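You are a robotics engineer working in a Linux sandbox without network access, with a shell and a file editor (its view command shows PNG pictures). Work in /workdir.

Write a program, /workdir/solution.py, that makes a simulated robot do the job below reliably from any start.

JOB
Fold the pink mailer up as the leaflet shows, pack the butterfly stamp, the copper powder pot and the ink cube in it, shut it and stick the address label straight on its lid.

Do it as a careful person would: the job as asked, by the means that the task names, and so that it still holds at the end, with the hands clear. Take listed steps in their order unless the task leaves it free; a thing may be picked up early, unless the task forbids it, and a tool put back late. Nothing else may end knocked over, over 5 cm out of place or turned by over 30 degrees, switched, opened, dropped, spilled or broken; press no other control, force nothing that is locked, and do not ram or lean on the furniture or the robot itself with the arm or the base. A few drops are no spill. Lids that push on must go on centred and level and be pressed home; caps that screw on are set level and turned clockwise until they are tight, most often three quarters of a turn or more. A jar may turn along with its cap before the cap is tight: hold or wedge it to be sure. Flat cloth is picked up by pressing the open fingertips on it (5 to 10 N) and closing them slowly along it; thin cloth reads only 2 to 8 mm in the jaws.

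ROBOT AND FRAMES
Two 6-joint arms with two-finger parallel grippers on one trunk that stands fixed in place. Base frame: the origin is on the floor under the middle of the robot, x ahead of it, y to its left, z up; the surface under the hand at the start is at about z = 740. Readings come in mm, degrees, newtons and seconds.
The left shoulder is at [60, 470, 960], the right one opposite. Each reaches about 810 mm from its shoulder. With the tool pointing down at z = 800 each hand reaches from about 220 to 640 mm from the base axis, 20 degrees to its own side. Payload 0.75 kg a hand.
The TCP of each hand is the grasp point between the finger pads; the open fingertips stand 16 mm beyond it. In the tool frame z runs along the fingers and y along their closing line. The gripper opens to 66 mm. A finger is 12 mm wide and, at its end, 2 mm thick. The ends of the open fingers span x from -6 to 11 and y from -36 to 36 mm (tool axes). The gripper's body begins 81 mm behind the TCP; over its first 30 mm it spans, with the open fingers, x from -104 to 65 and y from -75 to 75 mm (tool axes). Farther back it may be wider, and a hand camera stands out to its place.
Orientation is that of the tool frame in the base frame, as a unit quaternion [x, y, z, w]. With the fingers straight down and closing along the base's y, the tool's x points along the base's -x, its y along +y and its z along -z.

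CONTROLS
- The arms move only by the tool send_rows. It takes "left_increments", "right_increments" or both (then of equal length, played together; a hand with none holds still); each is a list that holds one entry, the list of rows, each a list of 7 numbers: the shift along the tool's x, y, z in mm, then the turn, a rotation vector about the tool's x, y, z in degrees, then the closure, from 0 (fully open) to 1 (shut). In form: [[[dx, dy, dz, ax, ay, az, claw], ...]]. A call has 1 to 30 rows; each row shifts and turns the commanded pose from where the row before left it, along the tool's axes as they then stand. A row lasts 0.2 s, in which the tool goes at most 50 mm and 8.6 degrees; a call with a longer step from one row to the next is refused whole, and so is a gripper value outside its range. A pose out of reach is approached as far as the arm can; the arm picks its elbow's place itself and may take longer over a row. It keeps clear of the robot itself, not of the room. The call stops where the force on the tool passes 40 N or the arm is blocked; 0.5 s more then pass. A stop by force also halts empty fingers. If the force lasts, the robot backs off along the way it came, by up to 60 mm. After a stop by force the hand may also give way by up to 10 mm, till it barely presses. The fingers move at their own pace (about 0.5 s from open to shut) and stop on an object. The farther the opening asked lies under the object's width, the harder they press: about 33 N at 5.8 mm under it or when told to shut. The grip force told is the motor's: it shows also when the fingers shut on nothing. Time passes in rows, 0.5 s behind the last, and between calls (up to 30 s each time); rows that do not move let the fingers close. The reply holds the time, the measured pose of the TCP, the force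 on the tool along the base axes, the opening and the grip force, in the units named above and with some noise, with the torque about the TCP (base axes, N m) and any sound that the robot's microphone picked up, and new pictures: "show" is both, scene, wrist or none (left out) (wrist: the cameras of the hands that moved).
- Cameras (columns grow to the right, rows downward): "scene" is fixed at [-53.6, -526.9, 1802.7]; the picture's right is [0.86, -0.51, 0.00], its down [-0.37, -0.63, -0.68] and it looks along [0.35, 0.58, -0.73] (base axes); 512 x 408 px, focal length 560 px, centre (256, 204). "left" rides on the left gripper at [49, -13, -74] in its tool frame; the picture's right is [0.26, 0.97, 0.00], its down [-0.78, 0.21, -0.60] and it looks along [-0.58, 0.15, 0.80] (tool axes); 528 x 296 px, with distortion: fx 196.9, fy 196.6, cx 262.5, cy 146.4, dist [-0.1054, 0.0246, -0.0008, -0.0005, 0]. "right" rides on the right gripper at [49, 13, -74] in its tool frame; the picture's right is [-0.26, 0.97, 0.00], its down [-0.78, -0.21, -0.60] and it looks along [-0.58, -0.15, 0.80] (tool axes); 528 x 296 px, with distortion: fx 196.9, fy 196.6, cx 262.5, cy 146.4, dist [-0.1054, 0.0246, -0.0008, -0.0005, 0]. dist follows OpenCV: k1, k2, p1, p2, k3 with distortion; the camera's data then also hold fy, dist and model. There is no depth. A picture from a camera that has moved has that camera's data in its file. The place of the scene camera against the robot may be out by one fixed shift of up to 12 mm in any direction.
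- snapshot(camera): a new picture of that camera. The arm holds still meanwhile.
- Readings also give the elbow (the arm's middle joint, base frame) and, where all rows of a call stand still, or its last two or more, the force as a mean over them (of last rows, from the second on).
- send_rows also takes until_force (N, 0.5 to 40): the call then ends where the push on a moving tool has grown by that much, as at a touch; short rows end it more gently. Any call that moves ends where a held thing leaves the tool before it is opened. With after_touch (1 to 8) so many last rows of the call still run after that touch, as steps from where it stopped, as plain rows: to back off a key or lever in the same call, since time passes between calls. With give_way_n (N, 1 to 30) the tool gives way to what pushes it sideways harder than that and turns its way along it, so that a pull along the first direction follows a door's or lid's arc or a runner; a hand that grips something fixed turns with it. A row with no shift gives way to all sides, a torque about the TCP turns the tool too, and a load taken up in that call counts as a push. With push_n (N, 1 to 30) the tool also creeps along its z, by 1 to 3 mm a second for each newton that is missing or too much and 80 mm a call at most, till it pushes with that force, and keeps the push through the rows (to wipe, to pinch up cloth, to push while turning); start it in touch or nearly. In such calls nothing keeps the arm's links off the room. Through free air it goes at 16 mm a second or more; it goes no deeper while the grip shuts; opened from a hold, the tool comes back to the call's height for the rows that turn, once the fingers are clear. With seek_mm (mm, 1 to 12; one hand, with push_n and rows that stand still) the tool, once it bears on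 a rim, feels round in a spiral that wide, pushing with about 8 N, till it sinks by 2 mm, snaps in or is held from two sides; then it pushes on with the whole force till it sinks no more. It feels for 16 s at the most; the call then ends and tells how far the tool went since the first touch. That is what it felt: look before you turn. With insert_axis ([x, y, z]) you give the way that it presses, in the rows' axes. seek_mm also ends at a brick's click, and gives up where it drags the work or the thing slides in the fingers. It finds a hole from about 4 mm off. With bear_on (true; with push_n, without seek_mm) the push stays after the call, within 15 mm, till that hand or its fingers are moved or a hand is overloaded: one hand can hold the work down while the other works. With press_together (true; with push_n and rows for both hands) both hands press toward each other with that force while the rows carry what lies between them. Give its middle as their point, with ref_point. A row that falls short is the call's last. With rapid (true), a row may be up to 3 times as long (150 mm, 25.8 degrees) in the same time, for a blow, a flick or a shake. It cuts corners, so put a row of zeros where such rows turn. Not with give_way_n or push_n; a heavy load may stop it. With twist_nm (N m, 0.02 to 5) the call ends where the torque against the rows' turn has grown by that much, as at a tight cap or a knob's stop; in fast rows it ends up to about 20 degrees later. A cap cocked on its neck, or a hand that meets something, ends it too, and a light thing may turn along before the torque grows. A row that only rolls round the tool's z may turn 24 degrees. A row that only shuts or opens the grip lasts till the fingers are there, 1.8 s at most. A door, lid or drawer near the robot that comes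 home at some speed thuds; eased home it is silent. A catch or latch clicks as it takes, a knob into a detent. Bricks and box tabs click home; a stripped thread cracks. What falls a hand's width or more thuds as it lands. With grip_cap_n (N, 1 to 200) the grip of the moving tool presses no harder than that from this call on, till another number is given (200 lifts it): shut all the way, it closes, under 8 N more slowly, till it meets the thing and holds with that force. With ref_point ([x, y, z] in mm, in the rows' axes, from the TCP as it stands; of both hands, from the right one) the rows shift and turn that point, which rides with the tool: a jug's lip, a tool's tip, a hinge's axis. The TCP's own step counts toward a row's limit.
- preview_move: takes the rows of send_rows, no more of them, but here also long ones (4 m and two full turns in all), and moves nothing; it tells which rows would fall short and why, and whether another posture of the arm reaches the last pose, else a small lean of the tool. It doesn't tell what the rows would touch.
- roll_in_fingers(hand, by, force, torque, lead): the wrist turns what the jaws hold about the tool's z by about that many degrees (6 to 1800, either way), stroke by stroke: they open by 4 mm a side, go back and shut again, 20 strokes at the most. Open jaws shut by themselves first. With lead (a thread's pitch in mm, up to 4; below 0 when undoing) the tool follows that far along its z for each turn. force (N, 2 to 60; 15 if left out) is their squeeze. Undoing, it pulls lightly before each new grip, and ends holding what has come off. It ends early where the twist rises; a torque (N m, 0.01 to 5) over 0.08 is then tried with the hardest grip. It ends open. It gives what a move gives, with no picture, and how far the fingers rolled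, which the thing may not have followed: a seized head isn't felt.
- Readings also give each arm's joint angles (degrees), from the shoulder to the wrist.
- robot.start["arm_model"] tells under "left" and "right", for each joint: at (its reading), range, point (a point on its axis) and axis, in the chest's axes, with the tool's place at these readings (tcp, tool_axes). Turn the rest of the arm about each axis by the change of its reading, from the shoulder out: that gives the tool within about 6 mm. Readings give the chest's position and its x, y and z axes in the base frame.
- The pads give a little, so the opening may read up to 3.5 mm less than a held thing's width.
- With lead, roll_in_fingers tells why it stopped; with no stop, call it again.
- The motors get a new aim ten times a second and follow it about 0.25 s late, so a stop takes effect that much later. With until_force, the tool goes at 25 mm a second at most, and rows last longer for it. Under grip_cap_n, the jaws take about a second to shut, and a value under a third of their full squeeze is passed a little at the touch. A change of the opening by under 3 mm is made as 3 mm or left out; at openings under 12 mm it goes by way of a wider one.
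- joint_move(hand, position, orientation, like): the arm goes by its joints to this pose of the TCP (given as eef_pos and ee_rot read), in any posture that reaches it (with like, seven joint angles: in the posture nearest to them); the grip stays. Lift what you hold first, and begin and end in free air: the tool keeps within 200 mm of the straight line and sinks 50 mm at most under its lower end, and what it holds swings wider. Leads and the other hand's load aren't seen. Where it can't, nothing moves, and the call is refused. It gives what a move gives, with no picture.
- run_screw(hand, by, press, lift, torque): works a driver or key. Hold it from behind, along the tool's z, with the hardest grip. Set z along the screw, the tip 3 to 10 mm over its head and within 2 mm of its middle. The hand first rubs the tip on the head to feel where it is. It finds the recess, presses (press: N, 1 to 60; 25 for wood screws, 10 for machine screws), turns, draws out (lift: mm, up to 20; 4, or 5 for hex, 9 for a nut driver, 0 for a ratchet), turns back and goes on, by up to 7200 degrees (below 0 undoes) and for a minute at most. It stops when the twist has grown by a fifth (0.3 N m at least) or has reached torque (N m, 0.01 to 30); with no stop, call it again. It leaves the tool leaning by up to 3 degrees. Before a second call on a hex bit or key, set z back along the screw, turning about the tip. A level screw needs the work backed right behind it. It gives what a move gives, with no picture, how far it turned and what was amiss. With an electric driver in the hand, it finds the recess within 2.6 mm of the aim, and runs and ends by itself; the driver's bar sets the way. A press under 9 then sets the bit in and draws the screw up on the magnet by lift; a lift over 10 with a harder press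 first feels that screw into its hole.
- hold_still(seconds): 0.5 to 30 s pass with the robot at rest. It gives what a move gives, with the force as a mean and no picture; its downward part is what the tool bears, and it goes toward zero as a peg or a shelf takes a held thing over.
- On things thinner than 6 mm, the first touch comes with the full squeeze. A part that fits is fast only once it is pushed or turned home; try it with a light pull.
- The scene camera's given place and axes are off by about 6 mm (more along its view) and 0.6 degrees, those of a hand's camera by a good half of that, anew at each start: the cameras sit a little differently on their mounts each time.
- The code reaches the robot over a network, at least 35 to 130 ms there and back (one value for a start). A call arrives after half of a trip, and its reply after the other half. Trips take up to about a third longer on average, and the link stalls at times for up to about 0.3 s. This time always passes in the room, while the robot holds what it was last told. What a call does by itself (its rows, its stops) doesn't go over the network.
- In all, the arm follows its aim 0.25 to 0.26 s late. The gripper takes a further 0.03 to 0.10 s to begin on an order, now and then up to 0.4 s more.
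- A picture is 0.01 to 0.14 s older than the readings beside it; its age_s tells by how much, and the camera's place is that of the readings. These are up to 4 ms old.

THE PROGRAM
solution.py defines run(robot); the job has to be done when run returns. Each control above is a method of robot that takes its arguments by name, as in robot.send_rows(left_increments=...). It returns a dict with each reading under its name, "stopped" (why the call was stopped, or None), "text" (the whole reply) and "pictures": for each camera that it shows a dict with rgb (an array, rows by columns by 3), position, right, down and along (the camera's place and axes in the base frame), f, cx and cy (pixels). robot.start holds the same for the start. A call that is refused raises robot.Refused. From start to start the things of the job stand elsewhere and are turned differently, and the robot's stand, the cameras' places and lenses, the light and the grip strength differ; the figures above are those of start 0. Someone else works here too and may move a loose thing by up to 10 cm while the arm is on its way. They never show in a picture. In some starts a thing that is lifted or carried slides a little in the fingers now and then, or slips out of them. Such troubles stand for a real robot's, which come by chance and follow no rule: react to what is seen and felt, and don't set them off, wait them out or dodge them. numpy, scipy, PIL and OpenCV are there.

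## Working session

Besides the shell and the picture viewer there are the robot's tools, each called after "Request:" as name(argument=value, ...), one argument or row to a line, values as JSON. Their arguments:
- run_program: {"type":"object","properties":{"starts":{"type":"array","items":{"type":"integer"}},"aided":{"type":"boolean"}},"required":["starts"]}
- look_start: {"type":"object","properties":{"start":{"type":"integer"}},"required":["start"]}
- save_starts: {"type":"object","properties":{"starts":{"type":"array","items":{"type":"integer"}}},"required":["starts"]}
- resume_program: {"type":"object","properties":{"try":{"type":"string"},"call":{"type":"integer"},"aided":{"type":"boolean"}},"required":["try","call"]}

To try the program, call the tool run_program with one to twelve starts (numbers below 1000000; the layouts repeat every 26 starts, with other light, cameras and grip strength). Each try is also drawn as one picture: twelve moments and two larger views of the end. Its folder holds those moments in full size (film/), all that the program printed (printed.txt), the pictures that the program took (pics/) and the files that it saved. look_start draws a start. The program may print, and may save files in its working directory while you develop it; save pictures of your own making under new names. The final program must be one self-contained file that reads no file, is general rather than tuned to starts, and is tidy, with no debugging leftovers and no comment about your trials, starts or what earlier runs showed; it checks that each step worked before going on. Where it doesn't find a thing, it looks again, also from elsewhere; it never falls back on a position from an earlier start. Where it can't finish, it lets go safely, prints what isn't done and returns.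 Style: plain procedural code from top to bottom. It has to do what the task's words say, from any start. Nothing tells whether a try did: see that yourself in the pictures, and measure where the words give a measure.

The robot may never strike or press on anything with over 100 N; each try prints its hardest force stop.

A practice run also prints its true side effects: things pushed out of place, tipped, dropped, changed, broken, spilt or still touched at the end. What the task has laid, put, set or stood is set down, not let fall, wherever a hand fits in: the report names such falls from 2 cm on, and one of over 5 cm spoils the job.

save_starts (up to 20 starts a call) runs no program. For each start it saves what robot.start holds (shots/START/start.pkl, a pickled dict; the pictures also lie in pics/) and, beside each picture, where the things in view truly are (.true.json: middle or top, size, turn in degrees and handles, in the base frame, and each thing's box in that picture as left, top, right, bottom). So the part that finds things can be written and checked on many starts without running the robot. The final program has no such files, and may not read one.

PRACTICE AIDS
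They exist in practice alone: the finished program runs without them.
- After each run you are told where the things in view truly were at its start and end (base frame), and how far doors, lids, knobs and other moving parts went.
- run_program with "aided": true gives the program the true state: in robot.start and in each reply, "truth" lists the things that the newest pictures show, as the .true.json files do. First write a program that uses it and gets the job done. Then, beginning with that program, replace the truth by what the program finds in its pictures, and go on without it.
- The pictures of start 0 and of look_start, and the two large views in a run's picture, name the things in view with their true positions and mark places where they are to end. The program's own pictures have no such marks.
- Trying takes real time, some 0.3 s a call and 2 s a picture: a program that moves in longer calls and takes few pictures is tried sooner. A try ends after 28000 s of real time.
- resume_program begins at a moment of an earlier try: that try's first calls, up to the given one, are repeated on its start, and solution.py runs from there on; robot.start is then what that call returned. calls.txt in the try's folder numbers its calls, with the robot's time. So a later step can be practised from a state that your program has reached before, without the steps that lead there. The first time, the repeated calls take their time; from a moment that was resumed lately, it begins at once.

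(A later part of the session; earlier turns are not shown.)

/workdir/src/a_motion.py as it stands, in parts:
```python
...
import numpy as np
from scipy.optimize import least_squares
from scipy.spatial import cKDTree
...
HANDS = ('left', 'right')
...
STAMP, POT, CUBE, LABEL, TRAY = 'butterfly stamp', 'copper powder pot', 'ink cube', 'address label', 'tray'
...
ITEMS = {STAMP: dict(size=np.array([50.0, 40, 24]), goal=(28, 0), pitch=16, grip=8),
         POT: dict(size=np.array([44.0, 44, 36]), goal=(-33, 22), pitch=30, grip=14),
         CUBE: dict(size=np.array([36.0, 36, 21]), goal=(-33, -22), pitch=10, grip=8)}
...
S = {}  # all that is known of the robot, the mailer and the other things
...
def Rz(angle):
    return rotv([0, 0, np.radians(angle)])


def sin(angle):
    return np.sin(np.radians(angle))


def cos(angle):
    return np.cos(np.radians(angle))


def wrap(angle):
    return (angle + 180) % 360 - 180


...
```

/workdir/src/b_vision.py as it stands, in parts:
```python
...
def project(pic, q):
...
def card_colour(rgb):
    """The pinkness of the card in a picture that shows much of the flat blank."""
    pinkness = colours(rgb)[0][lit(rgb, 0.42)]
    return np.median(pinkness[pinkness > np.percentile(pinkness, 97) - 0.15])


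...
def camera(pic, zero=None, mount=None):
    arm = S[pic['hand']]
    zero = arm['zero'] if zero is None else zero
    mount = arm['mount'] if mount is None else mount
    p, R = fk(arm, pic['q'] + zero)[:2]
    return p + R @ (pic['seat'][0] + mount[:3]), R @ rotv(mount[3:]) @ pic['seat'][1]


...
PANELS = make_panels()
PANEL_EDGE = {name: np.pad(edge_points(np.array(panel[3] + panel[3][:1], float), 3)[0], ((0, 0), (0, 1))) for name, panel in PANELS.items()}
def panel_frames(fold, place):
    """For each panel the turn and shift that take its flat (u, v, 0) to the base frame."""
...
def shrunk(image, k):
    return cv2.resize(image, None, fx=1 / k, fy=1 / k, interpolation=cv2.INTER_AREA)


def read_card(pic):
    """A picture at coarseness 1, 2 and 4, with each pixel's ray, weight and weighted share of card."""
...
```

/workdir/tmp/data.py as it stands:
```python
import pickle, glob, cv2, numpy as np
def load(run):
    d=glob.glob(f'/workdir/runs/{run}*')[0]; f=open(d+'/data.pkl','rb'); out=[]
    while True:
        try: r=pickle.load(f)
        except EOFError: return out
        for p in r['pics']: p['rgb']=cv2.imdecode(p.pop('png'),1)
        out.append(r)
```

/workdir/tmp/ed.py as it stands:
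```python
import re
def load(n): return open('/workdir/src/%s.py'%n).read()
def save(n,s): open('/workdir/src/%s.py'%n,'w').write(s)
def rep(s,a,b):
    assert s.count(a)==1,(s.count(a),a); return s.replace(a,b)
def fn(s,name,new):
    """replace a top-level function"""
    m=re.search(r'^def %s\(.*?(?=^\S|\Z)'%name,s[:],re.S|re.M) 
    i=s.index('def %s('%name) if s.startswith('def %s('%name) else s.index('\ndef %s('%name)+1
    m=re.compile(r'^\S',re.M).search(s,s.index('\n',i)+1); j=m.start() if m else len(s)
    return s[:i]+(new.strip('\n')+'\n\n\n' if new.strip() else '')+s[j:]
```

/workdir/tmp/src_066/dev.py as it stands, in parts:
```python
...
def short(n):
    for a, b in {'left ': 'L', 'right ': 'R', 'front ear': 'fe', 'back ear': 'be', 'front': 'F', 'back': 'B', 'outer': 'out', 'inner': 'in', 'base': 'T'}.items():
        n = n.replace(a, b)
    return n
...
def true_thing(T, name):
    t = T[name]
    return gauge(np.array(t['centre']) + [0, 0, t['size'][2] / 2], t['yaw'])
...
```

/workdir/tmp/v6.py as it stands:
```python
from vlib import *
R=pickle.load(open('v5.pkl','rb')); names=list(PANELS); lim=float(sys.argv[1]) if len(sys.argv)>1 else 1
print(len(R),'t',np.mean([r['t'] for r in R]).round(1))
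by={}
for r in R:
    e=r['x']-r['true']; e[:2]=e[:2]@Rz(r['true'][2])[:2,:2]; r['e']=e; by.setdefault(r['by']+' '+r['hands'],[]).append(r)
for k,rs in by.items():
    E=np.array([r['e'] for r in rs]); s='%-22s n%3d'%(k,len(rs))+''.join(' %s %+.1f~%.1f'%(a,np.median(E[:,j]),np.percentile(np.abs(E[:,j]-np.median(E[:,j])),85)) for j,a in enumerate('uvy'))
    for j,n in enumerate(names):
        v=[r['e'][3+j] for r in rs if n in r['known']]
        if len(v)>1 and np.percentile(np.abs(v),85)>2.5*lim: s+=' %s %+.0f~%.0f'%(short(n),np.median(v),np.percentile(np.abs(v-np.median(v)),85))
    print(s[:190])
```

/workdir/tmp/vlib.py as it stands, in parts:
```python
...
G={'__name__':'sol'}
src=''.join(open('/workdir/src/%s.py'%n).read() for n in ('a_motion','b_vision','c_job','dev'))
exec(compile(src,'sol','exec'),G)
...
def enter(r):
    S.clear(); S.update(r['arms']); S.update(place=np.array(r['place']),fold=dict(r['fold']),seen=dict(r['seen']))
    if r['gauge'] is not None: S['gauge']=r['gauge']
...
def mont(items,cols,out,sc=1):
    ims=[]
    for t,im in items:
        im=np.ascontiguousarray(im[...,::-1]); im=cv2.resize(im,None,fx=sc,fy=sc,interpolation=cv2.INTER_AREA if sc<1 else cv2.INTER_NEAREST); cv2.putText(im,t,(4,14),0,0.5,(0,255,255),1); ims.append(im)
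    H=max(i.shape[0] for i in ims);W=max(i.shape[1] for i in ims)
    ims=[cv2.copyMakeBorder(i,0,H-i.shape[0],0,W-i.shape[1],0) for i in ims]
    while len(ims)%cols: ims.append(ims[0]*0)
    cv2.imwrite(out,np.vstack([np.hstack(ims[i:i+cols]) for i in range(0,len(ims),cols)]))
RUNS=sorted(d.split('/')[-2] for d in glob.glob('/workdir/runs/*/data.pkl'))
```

View /workdir/tmp/m.png

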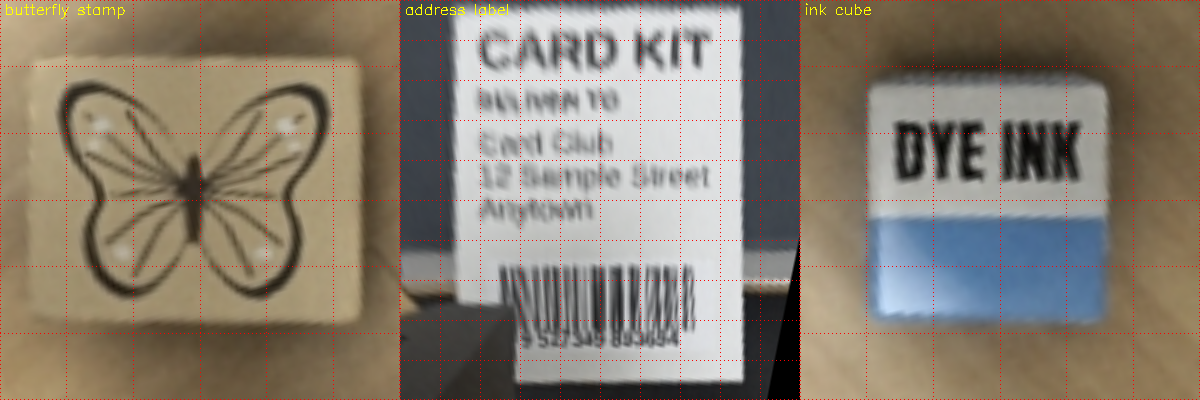

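```bash
cd /workdir/tmp && cat > e4.py <<'E'
from ed import *
b=load('b_vision')
b+='''

def patch(x0, x1, y0, y1):
    return [(x0, y0), (x1, y0), (x1, y1), (x0, y1)]


def ring(radius):
    return [(radius * cos(a), radius * sin(a)) for a in range(0, 360, 10)]


WING = [(1, 1), (7, 12.5), (12, 15.5), (17, 16.3), (20.5, 12.5), (19.5, 6.5), (15.2, 0), (16.4, -7), (15, -13.3), (9.7, -16.3), (4.5, -13), (1, -4),
        (5, -12.3), (9.7, -14.5), (13.3, -12), (14.4, -6.7), (13.3, 0), (17.5, 7), (18.5, 12), (16.3, 14.4), (12, 14.3), (7.3, 11.8)]
WOOD, SHADE, INK = (160, 125, 78), (105, 62, 72), (45, 42, 38)
# each thing from above: the radius that is compared, the grounds it may lie on, and its coloured shapes
LOOKS = {STAMP: (32, (WOOD, SHADE), [((190, 162, 110), patch(-25, 25, -20, 20)), ((145, 122, 84), ring(8)), (INK, patch(-1.4, 1.4, -7, 5)),
                                     (INK, WING), (INK, [(-x, y) for x, y in WING])]),
         POT: (28, (WOOD, SHADE), [((55, 55, 56), ring(22))]),
         CUBE: (26, (WOOD, SHADE), [((190, 186, 176), patch(-18, 18, -3, 18)), ((95, 93, 88), patch(-14, 14, 3, 11)), ((80, 120, 165), patch(-18, 18, -18, -3))]),
         LABEL: (58, ((60, 62, 66), (215, 145, 160)), [((225, 225, 222), patch(-35, 35, -46, 46)), ((150, 150, 150), patch(-30, 28, 31, 40)),
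                                                     ((195, 195, 193), patch(-30, 10, -7, 25)), ((125, 125, 125), patch(-24, 24, -35, -18))])}


def tones(rgb):
    L = np.log(rgb.astype(np.float32) + 15)
    return L @ np.float32([[0.2, 2, 0], [0.6, -2, -1.2], [0.2, 0, 1.2]])


def pattern(name, ground, yaw, step):
    """The tones of a thing on a ground, less their mean, with pixels `step` mm wide, and the disc that they fill."""
    radius, _, shapes = LOOKS[name]
    n = radius // step
    rgb = np.full((8 * n, 8 * n, 3), ground, np.uint8)
    for colour, outline in shapes:
        cv2.fillPoly(rgb, [np.int32(np.round(np.array(outline) @ Rz(yaw)[:2, :2].T * 4 / step + 4 * n - 0.5))], colour)
    T = tones(cv2.GaussianBlur(shrunk(rgb, 4), (0, 0), 0.8))
    disc = (np.hypot(*np.mgrid[-n:n, -n:n] + 0.5) < n).astype(np.float32)
    return (T - T[disc > 0].mean(0)) * disc[..., None], disc


def from_above(pic, middle, yaw, half):
    """The level plane round a point as the picture shows it, one pixel a millimetre."""
    c, C = camera(pic)
    P = middle + np.pad(np.mgrid[-half:half, -half:half].T + 0.5, ((0, 0), (0, 0), (0, 1))) @ Rz(yaw).T
    return cv2.remap(pic['rgb'], np.float32(project(pic, (P - c) @ C) - 0.5), None, cv2.INTER_LINEAR, borderMode=cv2.BORDER_REPLICATE)


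def likeness(image, T, disc):
    """Correlation of a pattern with an image of tones at each shift; faint contrast counts for less."""
    total = sum(cv2.matchTemplate(image[..., i], disc, cv2.TM_CCORR) ** 2 for i in range(3))
    variance = cv2.matchTemplate((image ** 2).sum(-1), disc, cv2.TM_CCORR) - total / disc.sum()
    return lambda T: cv2.matchTemplate(image, T, cv2.TM_CCORR) / np.sqrt((np.maximum(variance, 0) + 0.1 * np.sum(T ** 2)) * np.sum(T ** 2))


def match(pic, name, middle, half):
    """How well a thing's top is matched in a picture within `half` of a point, and its middle and turn there."""
    radius, grounds, _ = LOOKS[name]
    image = tones(shrunk(from_above(pic, middle, 0, half + radius), 2))
    score = likeness(image, *pattern(name, grounds[0], 0, 2))
    best = (-1,)
    for ground in grounds:
        for yaw in range(0, 1 if name == POT else 360, 12):
            _, value, _, corner = cv2.minMaxLoc(score(pattern(name, ground, yaw, 2)[0]))
            best = max(best, (value, corner, yaw, ground))
    T, disc = pattern(name, best[3], 0, 1)

    def mismatch(x):
        seen = tones(from_above(pic, np.r_[x[:2], middle[2]], x[2], radius))[disc > 0]
        seen -= seen.mean(0)
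        return -np.sum(seen * T[disc > 0]) / np.sqrt((np.sum(seen ** 2) + 0.1 * np.sum(T ** 2)) * np.sum(T ** 2))

    x = np.r_[middle[:2] + 2 * np.array(best[1]) - half, best[2]]
    fit = minimize(mismatch, x, method='Nelder-Mead', options=dict(initial_simplex=x + np.eye(4, 3) * [2, 2, 6], xatol=0.1, fatol=1e-3))
    return -fit.fun, np.r_[fit.x[:2], middle[2]], fit.x[2]
'''
save('b_vision',b)
a=load('a_motion'); a=rep(a,'import least_squares','import least_squares, minimize'); save('a_motion',a)
E
python3 e4.py; cat > v10.py <<'E'
import os; os.environ['OMP_NUM_THREADS']=os.environ['OPENBLAS_NUM_THREADS']='1'
from vlib import *
cv2.setNumThreads(1)
for run in [r for r in RUNS if any(r.startswith(a) for a in sys.argv[1:])]:
    s=''
    for r in load_run(run):
        if r['kind']=='spot' and r['name'] in r['T']:
            enter(r); n=r['name']; top,yaw=true_thing(r['T'],n); t=time.time()
            sc,p,y=match(r['pics'][0],n,np.r_[r['seen'][n][0][:2],top[2]],130)
            s+=' %s %.2f/%.1f/%.0f'%(n.split()[-1][0],sc,np.linalg.norm(p-top),0 if n==POT else wrap(y-yaw))
    if s: print(run[:3],run[9:],s,'t%.1f'%(time.time()-t))
E
python3 v10.py 065 066; python3 -c "
from vlib import *
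print({n:load_run('066_start7')[0]['T'][n]['size'] for n in list(ITEMS)+[LABEL]})"; cat v5.log; ps aux | grep v5.py | wc -l
```

```text
065 0  s 0.65/1.7/0 s 0.71/1.9/-0 p 0.81/2.2/0 p 0.71/1.0/0 c 0.82/1.5/0 c 0.75/1.8/-0 t0.5
065 15  s 0.59/2.0/1 s 0.72/0.4/0 p 0.87/1.4/0 p 0.72/1.0/0 c 0.80/1.7/1 c 0.71/1.2/0 l 0.78/0.3/0 l 0.81/2.6/2 t0.7
065 16  s 0.63/1.3/-0 s 0.44/0.9/0 s 0.56/3.1/0 s 0.59/1.4/-0 s 0.77/0.5/-0 p 0.88/1.2/0 p 0.68/0.8/0 t0.1
065 2  s 0.31/95.6/-145 s 0.66/1.6/0 s 0.73/0.9/1 p 0.88/2.8/0 p 0.73/0.5/0 c 0.74/2.1/1 c 0.70/0.6/0 l 0.81/3.2/-0 l 0.82/1.7/2 t0.7
065 5  p 0.79/1.0/0 p 0.81/1.3/0 c 0.76/0.2/1 c 0.76/0.3/0 s 0.61/1.4/0 s 0.71/1.3/0 p 0.80/1.2/0 p 0.70/1.7/0 c 0.73/0.2/1 c 0.69/0.1/1 l 0.79/1.5/0 l 0.82/1.4/1 t0.8
065 8  s 0.56/1.5/-0 s 0.49/2.1/-0 s 0.50/2.2/-0 s 0.73/0.8/0 p 0.87/1.8/0 p 0.72/1.1/0 c 0.76/0.3/-0 c 0.68/1.1/-0 l 0.75/5.4/0 l 0.84/1.4/1 t0.8
066 14  s 0.63/1.6/-0 s 0.74/2.2/-0 p 0.86/3.1/0 p 0.74/0.1/0 c 0.73/2.0/0 c 0.57/0.4/-0 l 0.78/1.5/0 l 0.79/1.5/1 t0.7
066 16  s 0.64/1.1/-0 s 0.52/0.5/-0 t0.6
066 23  s 0.60/1.1/0 s 0.56/0.9/-0 t0.6
066 7  s 0.57/2.7/-0 s 0.75/2.6/-0 p 0.82/0.7/0 p 0.72/1.0/0 c 0.74/2.4/0 c 0.69/1.2/-0 l 0.80/1.5/0 l 0.82/1.5/1 t0.7
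{'butterfly stamp': [50.0, 40.0, 24.0], 'copper powder pot': [44.0, 44.0, 36.0], 'ink cube': [36.0, 36.0, 21.0], 'address label': [70.0, 90.0, 0.0]}
4
```

```bash
cd /workdir/tmp && sed -i 's/patch(-35, 35, -46, 46)/patch(-35, 35, -45, 45)/' ../src/b_vision.py && cat > v11.py <<'E'
import os; os.environ['OMP_NUM_THREADS']=os.environ['OPENBLAS_NUM_THREADS']='1'
from vlib import *
cv2.setNumThreads(1)
res={n:[] for n in LOOKS}; items=[]
for run in [r for r in RUNS if any(r.startswith(a) for a in sys.argv[1:])]:
    D=load_run(run); first=[r for r in D if r['kind']=='locate'][0]; T=D[1]['T']; enter(first)
    pics=[p for p in D[1]['pics'][::2]]+first['pics']
    for pic in pics:
        for n in ([LABEL] if pic['hand']=='right' else ITEMS):
            if n not in T or (pic in first['pics'] if False else False): continue
            top,yaw=true_thing(T,n); c,C=camera(pic)
            sc,p,y=match(pic,n,np.r_[440,-280 if n==LABEL else 300,top[2]],280)
            ok=np.linalg.norm(p-top)<15
            res[n].append((sc,ok))
            if not ok and sc>0.42: items.append(('%s %.2f'%(n[-5:],sc),from_above(pic,p,y,70)))
for n,v in res.items():
    print(n,'right',*['%.0f'%(100*s) for s,ok in sorted(v) if ok],'| wrong',*['%.0f'%(100*s) for s,ok in sorted(v)[::-1] if not ok][:14])
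if items: mont(sorted(items,key=lambda i:i[0][-4:])[::-1][:22],11,'m.png')
E
rm m.png; timeout 550 python3 v11.py 066; ls m.png; cat v5.log; ps aux | grep v5.py | wc -l
```

```text
butterfly stamp right 40 47 48 56 59 63 64 66 | wrong 55 49 42 42 41 40 40 38 38 37 37 37 37 37
copper powder pot right 51 66 66 67 68 68 70 71 77 | wrong 51 51 50 49 46 46 45 44 43 42 41 41 41 41
ink cube right 39 57 59 59 65 70 70 | wrong 66 49 39 37 37 37 37 37 36 35 35 33 32 32
address label right 49 61 78 85 85 86 86 87 87 | wrong 68 65 63 62 61 61 61 55 52 51 50 49 49 48
m.png
1
```

View /workdir/tmp/m.png

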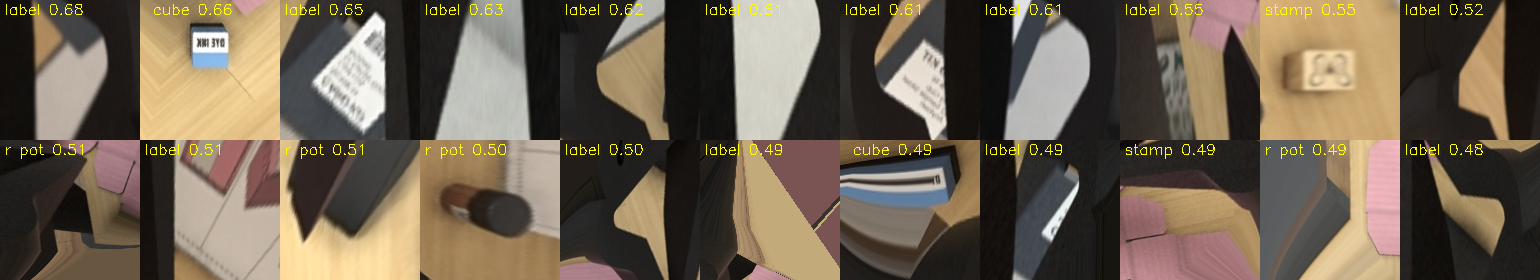

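```bash
cd /workdir/tmp && python3 v6.py 1.6 && cat > v12.py <<'E'
from vlib import *
R=pickle.load(open('v5.pkl','rb')); names=list(PANELS)
for r in R:
    e=r['x']-r['true']; e[:2]=e[:2]@Rz(r['true'][2])[:2,:2]
    bad=[(short(n),round(r['true'][3+j]),round(r['x'][3+j])) for j,n in enumerate(names) if n in r['known'] and abs(e[3+j])>(6 if n in('back','base') else 15)]
    if np.hypot(*e[:2])>5 or abs(e[2])>1.5 or bad: print(r['run'][1:3],r['run'][9:],r['i'],r['by'],r['hands'],e[:3].round(),*['%s %d>%d'%b for b in bad])
E
python3 v12.py | cut -c1-130 | head -50
```

```text
789 t 1.2
turn_blank lr          n 54 u -0.1~0.8 v +0.2~0.9 y -0.0~0.3
fold_back_ear l        n 44 u +0.2~1.1 v +0.6~1.1 y -0.0~0.3
fold_back_ear r        n 44 u -0.2~0.9 v +0.4~0.9 y -0.0~0.2
fold_back_wall l       n 90 u -0.3~1.1 v +0.3~1.1 y +0.0~0.3
start_front_wall l     n 22 u -0.4~1.5 v -0.0~1.2 y -0.1~0.3
start_front_wall r     n 44 u -0.3~1.3 v +0.7~1.0 y -0.2~0.3
fold_front_wall r      n 53 u -0.0~1.2 v +0.5~1.0 y -0.1~0.4 Lfe +0~11 Rfe +1~5
fold_front_ear r       n 40 u +0.0~1.2 v -0.2~1.2 y +0.1~0.3 F +2~5 Rfe -2~8
fold_front_ear l       n 40 u -0.3~1.3 v +0.3~1.3 y -0.1~0.4 F +0~5
right_front_wall l     n 42 u -0.2~1.2 v -0.2~1.3 y -0.1~0.5
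crease_side lr         n 20 u -0.5~0.9 v -0.0~1.2 y -0.0~0.3
 lr                    n 17 u -0.1~1.2 v +0.1~1.4 y -0.0~0.4 tuck +2~4
crease_side l          n 31 u -0.3~1.1 v -0.4~1.1 y +0.1~0.4 Lfe +0~14 Lbe +0~5 Lin -3~5
roll_side l            n 43 u -0.6~1.4 v -0.6~1.2 y +0.1~0.4 Ltop -4~1 Lin +0~5
 l                     n 22 u -0.5~1.2 v -0.2~1.4 y -0.2~0.4 F +0~11 Lfe +0~13 Lwing +3~2
roll_side lr           n  8 u -0.2~0.5 v -0.3~0.8 y +0.0~0.2 Rtop -0~9 Rin +1~9
crease_side r          n 34 u +0.2~1.2 v -0.5~1.0 y +0.1~0.4 Rin -4~2
roll_side r            n 39 u +0.4~1.5 v -0.5~1.6 y +0.1~0.4 Rtop +5~9 Rin +0~9
 r                     n 16 u +0.7~4.0 v +0.1~12.1 y +0.0~2.9 T -1~16 F -0~12 B -0~5 Lout -1~4 Rfe +0~5 Rbe -0~39
place_tray lr          n  7 u -0.1~0.4 v -0.2~1.0 y +0.2~0.3
pack lr                n 32 u +0.0~0.9 v +0.0~1.2 y +0.1~0.2
fold_lid_flaps lr      n 19 u -0.2~0.8 v -0.0~1.1 y +0.0~0.6 Rwing +0~6
shut_lid r             n  9 u +0.7~0.8 v -0.1~0.7 y -0.4~0.3
shut_lid lr            n  6 u -0.7~0.8 v -0.5~1.0 y -0.0~0.3
stick_label lr         n 12 u +0.0~1.8 v +0.0~2.0 y -0.3~1.3 B +5~10
latch_side r           n  1 u +3.0~0.0 v +8.9~0.0 y +0.6~0.0
63 0 23 crease_side lr [-0.  0. -0.] Rfe 58>88
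63 13 17 fold_front_wall r [-1.  2. -1.] Lfe 0>-29
63 13 19 fold_front_wall r [-0.  1. -0.] Lfe 0>-21
63 13 21 fold_front_wall r [-0.  1. -0.] Lfe 0>-18
63 14 53 fold_lid_flaps lr [ 1.  1. -0.] tuck 104>63
63 14 55 fold_lid_flaps lr [0. 1. 1.] Rwing 1>100
63 16 31 roll_side l [-10.   1.  -1.]
63 16 32  l [-0.  2.  0.] F 88>65
63 5 19 fold_front_wall r [-1.  1. -0.] Lfe 0>-28
63 5 21 fold_front_wall r [-1.  1. -1.] Lfe 0>-28
63 5 23 fold_front_wall r [-1.  1. -0.] Lfe 0>-24
63 7 4 turn_blank lr [ -1.  -0. 360.]
63 7 29 crease_side l [ 2.  1. -2.]
65 0 31  l [ 1. -1. -0.] Lfe 87>4
65 15 54 stick_label lr [ 4. -0. -2.] B 91>106
65 19 16 fold_front_wall r [ 1. -0.  0.] Lfe -10>-30
65 19 17 fold_front_ear r [ 1. -0.  0.] Rfe -10>-30
65 2 17  r [1. 1. 1.] Lfe -16>0 Rfe -16>4
65 2 52 stick_label lr [ 3.  2. -1.] B 91>105
65 5 51 stick_label lr [ 0.  0. -0.] B 91>105
65 8 49 stick_label lr [ 1. -0. -1.] B 91>103
66 10 27 crease_side l [-0.  1.  0.] Lfe 64>83 Lbe 71>90
66 14 51 stick_label lr [-1.  2. -2.] B 91>106
66 16 29 crease_side l [-0. -1. -0.] Lfe 58>87
66 19 28 crease_side l [ 1. -2. -1.] Lfe 66>85
66 19 31  l [ 1. -0. -0.] Lfe 85>66
66 22 28  r [-0. 11.  3.] T 7>-16 B 79>71
66 22 30  r [ 0. 10.  3.] T 6>-8
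66 22 32 crease_side r [-2.  6.  2.] T 4>-7
66 22 34  r [ 1. -0. -0.] F 81>57
66 22 35 roll_side r [4. 7. 1.] T 4>-9
66 22 36  r [ 1. 14.  1.] T 4>-4 F 78>52 Lout 1>-17
66 22 37 roll_side r [ 3. 11.  2.] T 5>-12
66 22 38 roll_side r [ 5. 15.  3.] T 5>-15 B 74>67
66 22 39  r [ 7. 15.  3.] T 4>-18 B 70>62
66 22 40  r [ 6. 12.  2.] T 4>-14 Rbe 73>27
66 22 41  r [ 6. 12.  1.] T 3>-10 Rbe 72>32
66 22 42 latch_side r [3. 9. 1.] T 3>-9
66 23 31 crease_side l [ 0.  0. -0.] Lfe 40>87 Lbe 73>90
66 7 4 turn_blank lr [ -1.  -1. 360.]
66 7 56 stick_label lr [ 0.  2. -2.] B 91>107
```

```bash
cd /workdir/tmp && cat > v13.py <<'E'
from vlib import *
R=pickle.load(open('v5.pkl','rb')); items=[]; cache={}
for a in sys.argv[1:]:
    run,i=a.split(':'); i=int(i); D=cache.setdefault(run,load_run(run)); r=D[i]; enter(r)
    q=[x for x in R if x['run']==run and x['i']==i][0]
    for h in HANDS: S[h]['pink']=np.median([card_colour(p['rgb']) for p in D[1]['pics'] if p['hand']==h])
    for pic in r['pics']:
        if S[pic['hand']]['press']: continue
        v=read_card(pic)[1]; im=pic['rgb'].copy(); c,C=v['pose']
        for n,(Q,t) in panel_frames(dict(zip(PANELS,q['x'][3:])),q['x'][:3]).items():
            cv2.polylines(im,[np.int32(project(pic,(PANEL_EDGE[n]@Q.T+t-c)@C)*8-4)],True,(0,255,0),1,cv2.LINE_AA,3)
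        items+=[(a,pic['rgb'][:250,130:400]),('',im[:250,130:400])]
mont(items,6,'m.png',1)
E
rm m.png; python3 v13.py 063_start14:55 063_start16:32 065_start0:31 063_start16:31 066_start22:34; ls m.png
```

```text
m.png
```

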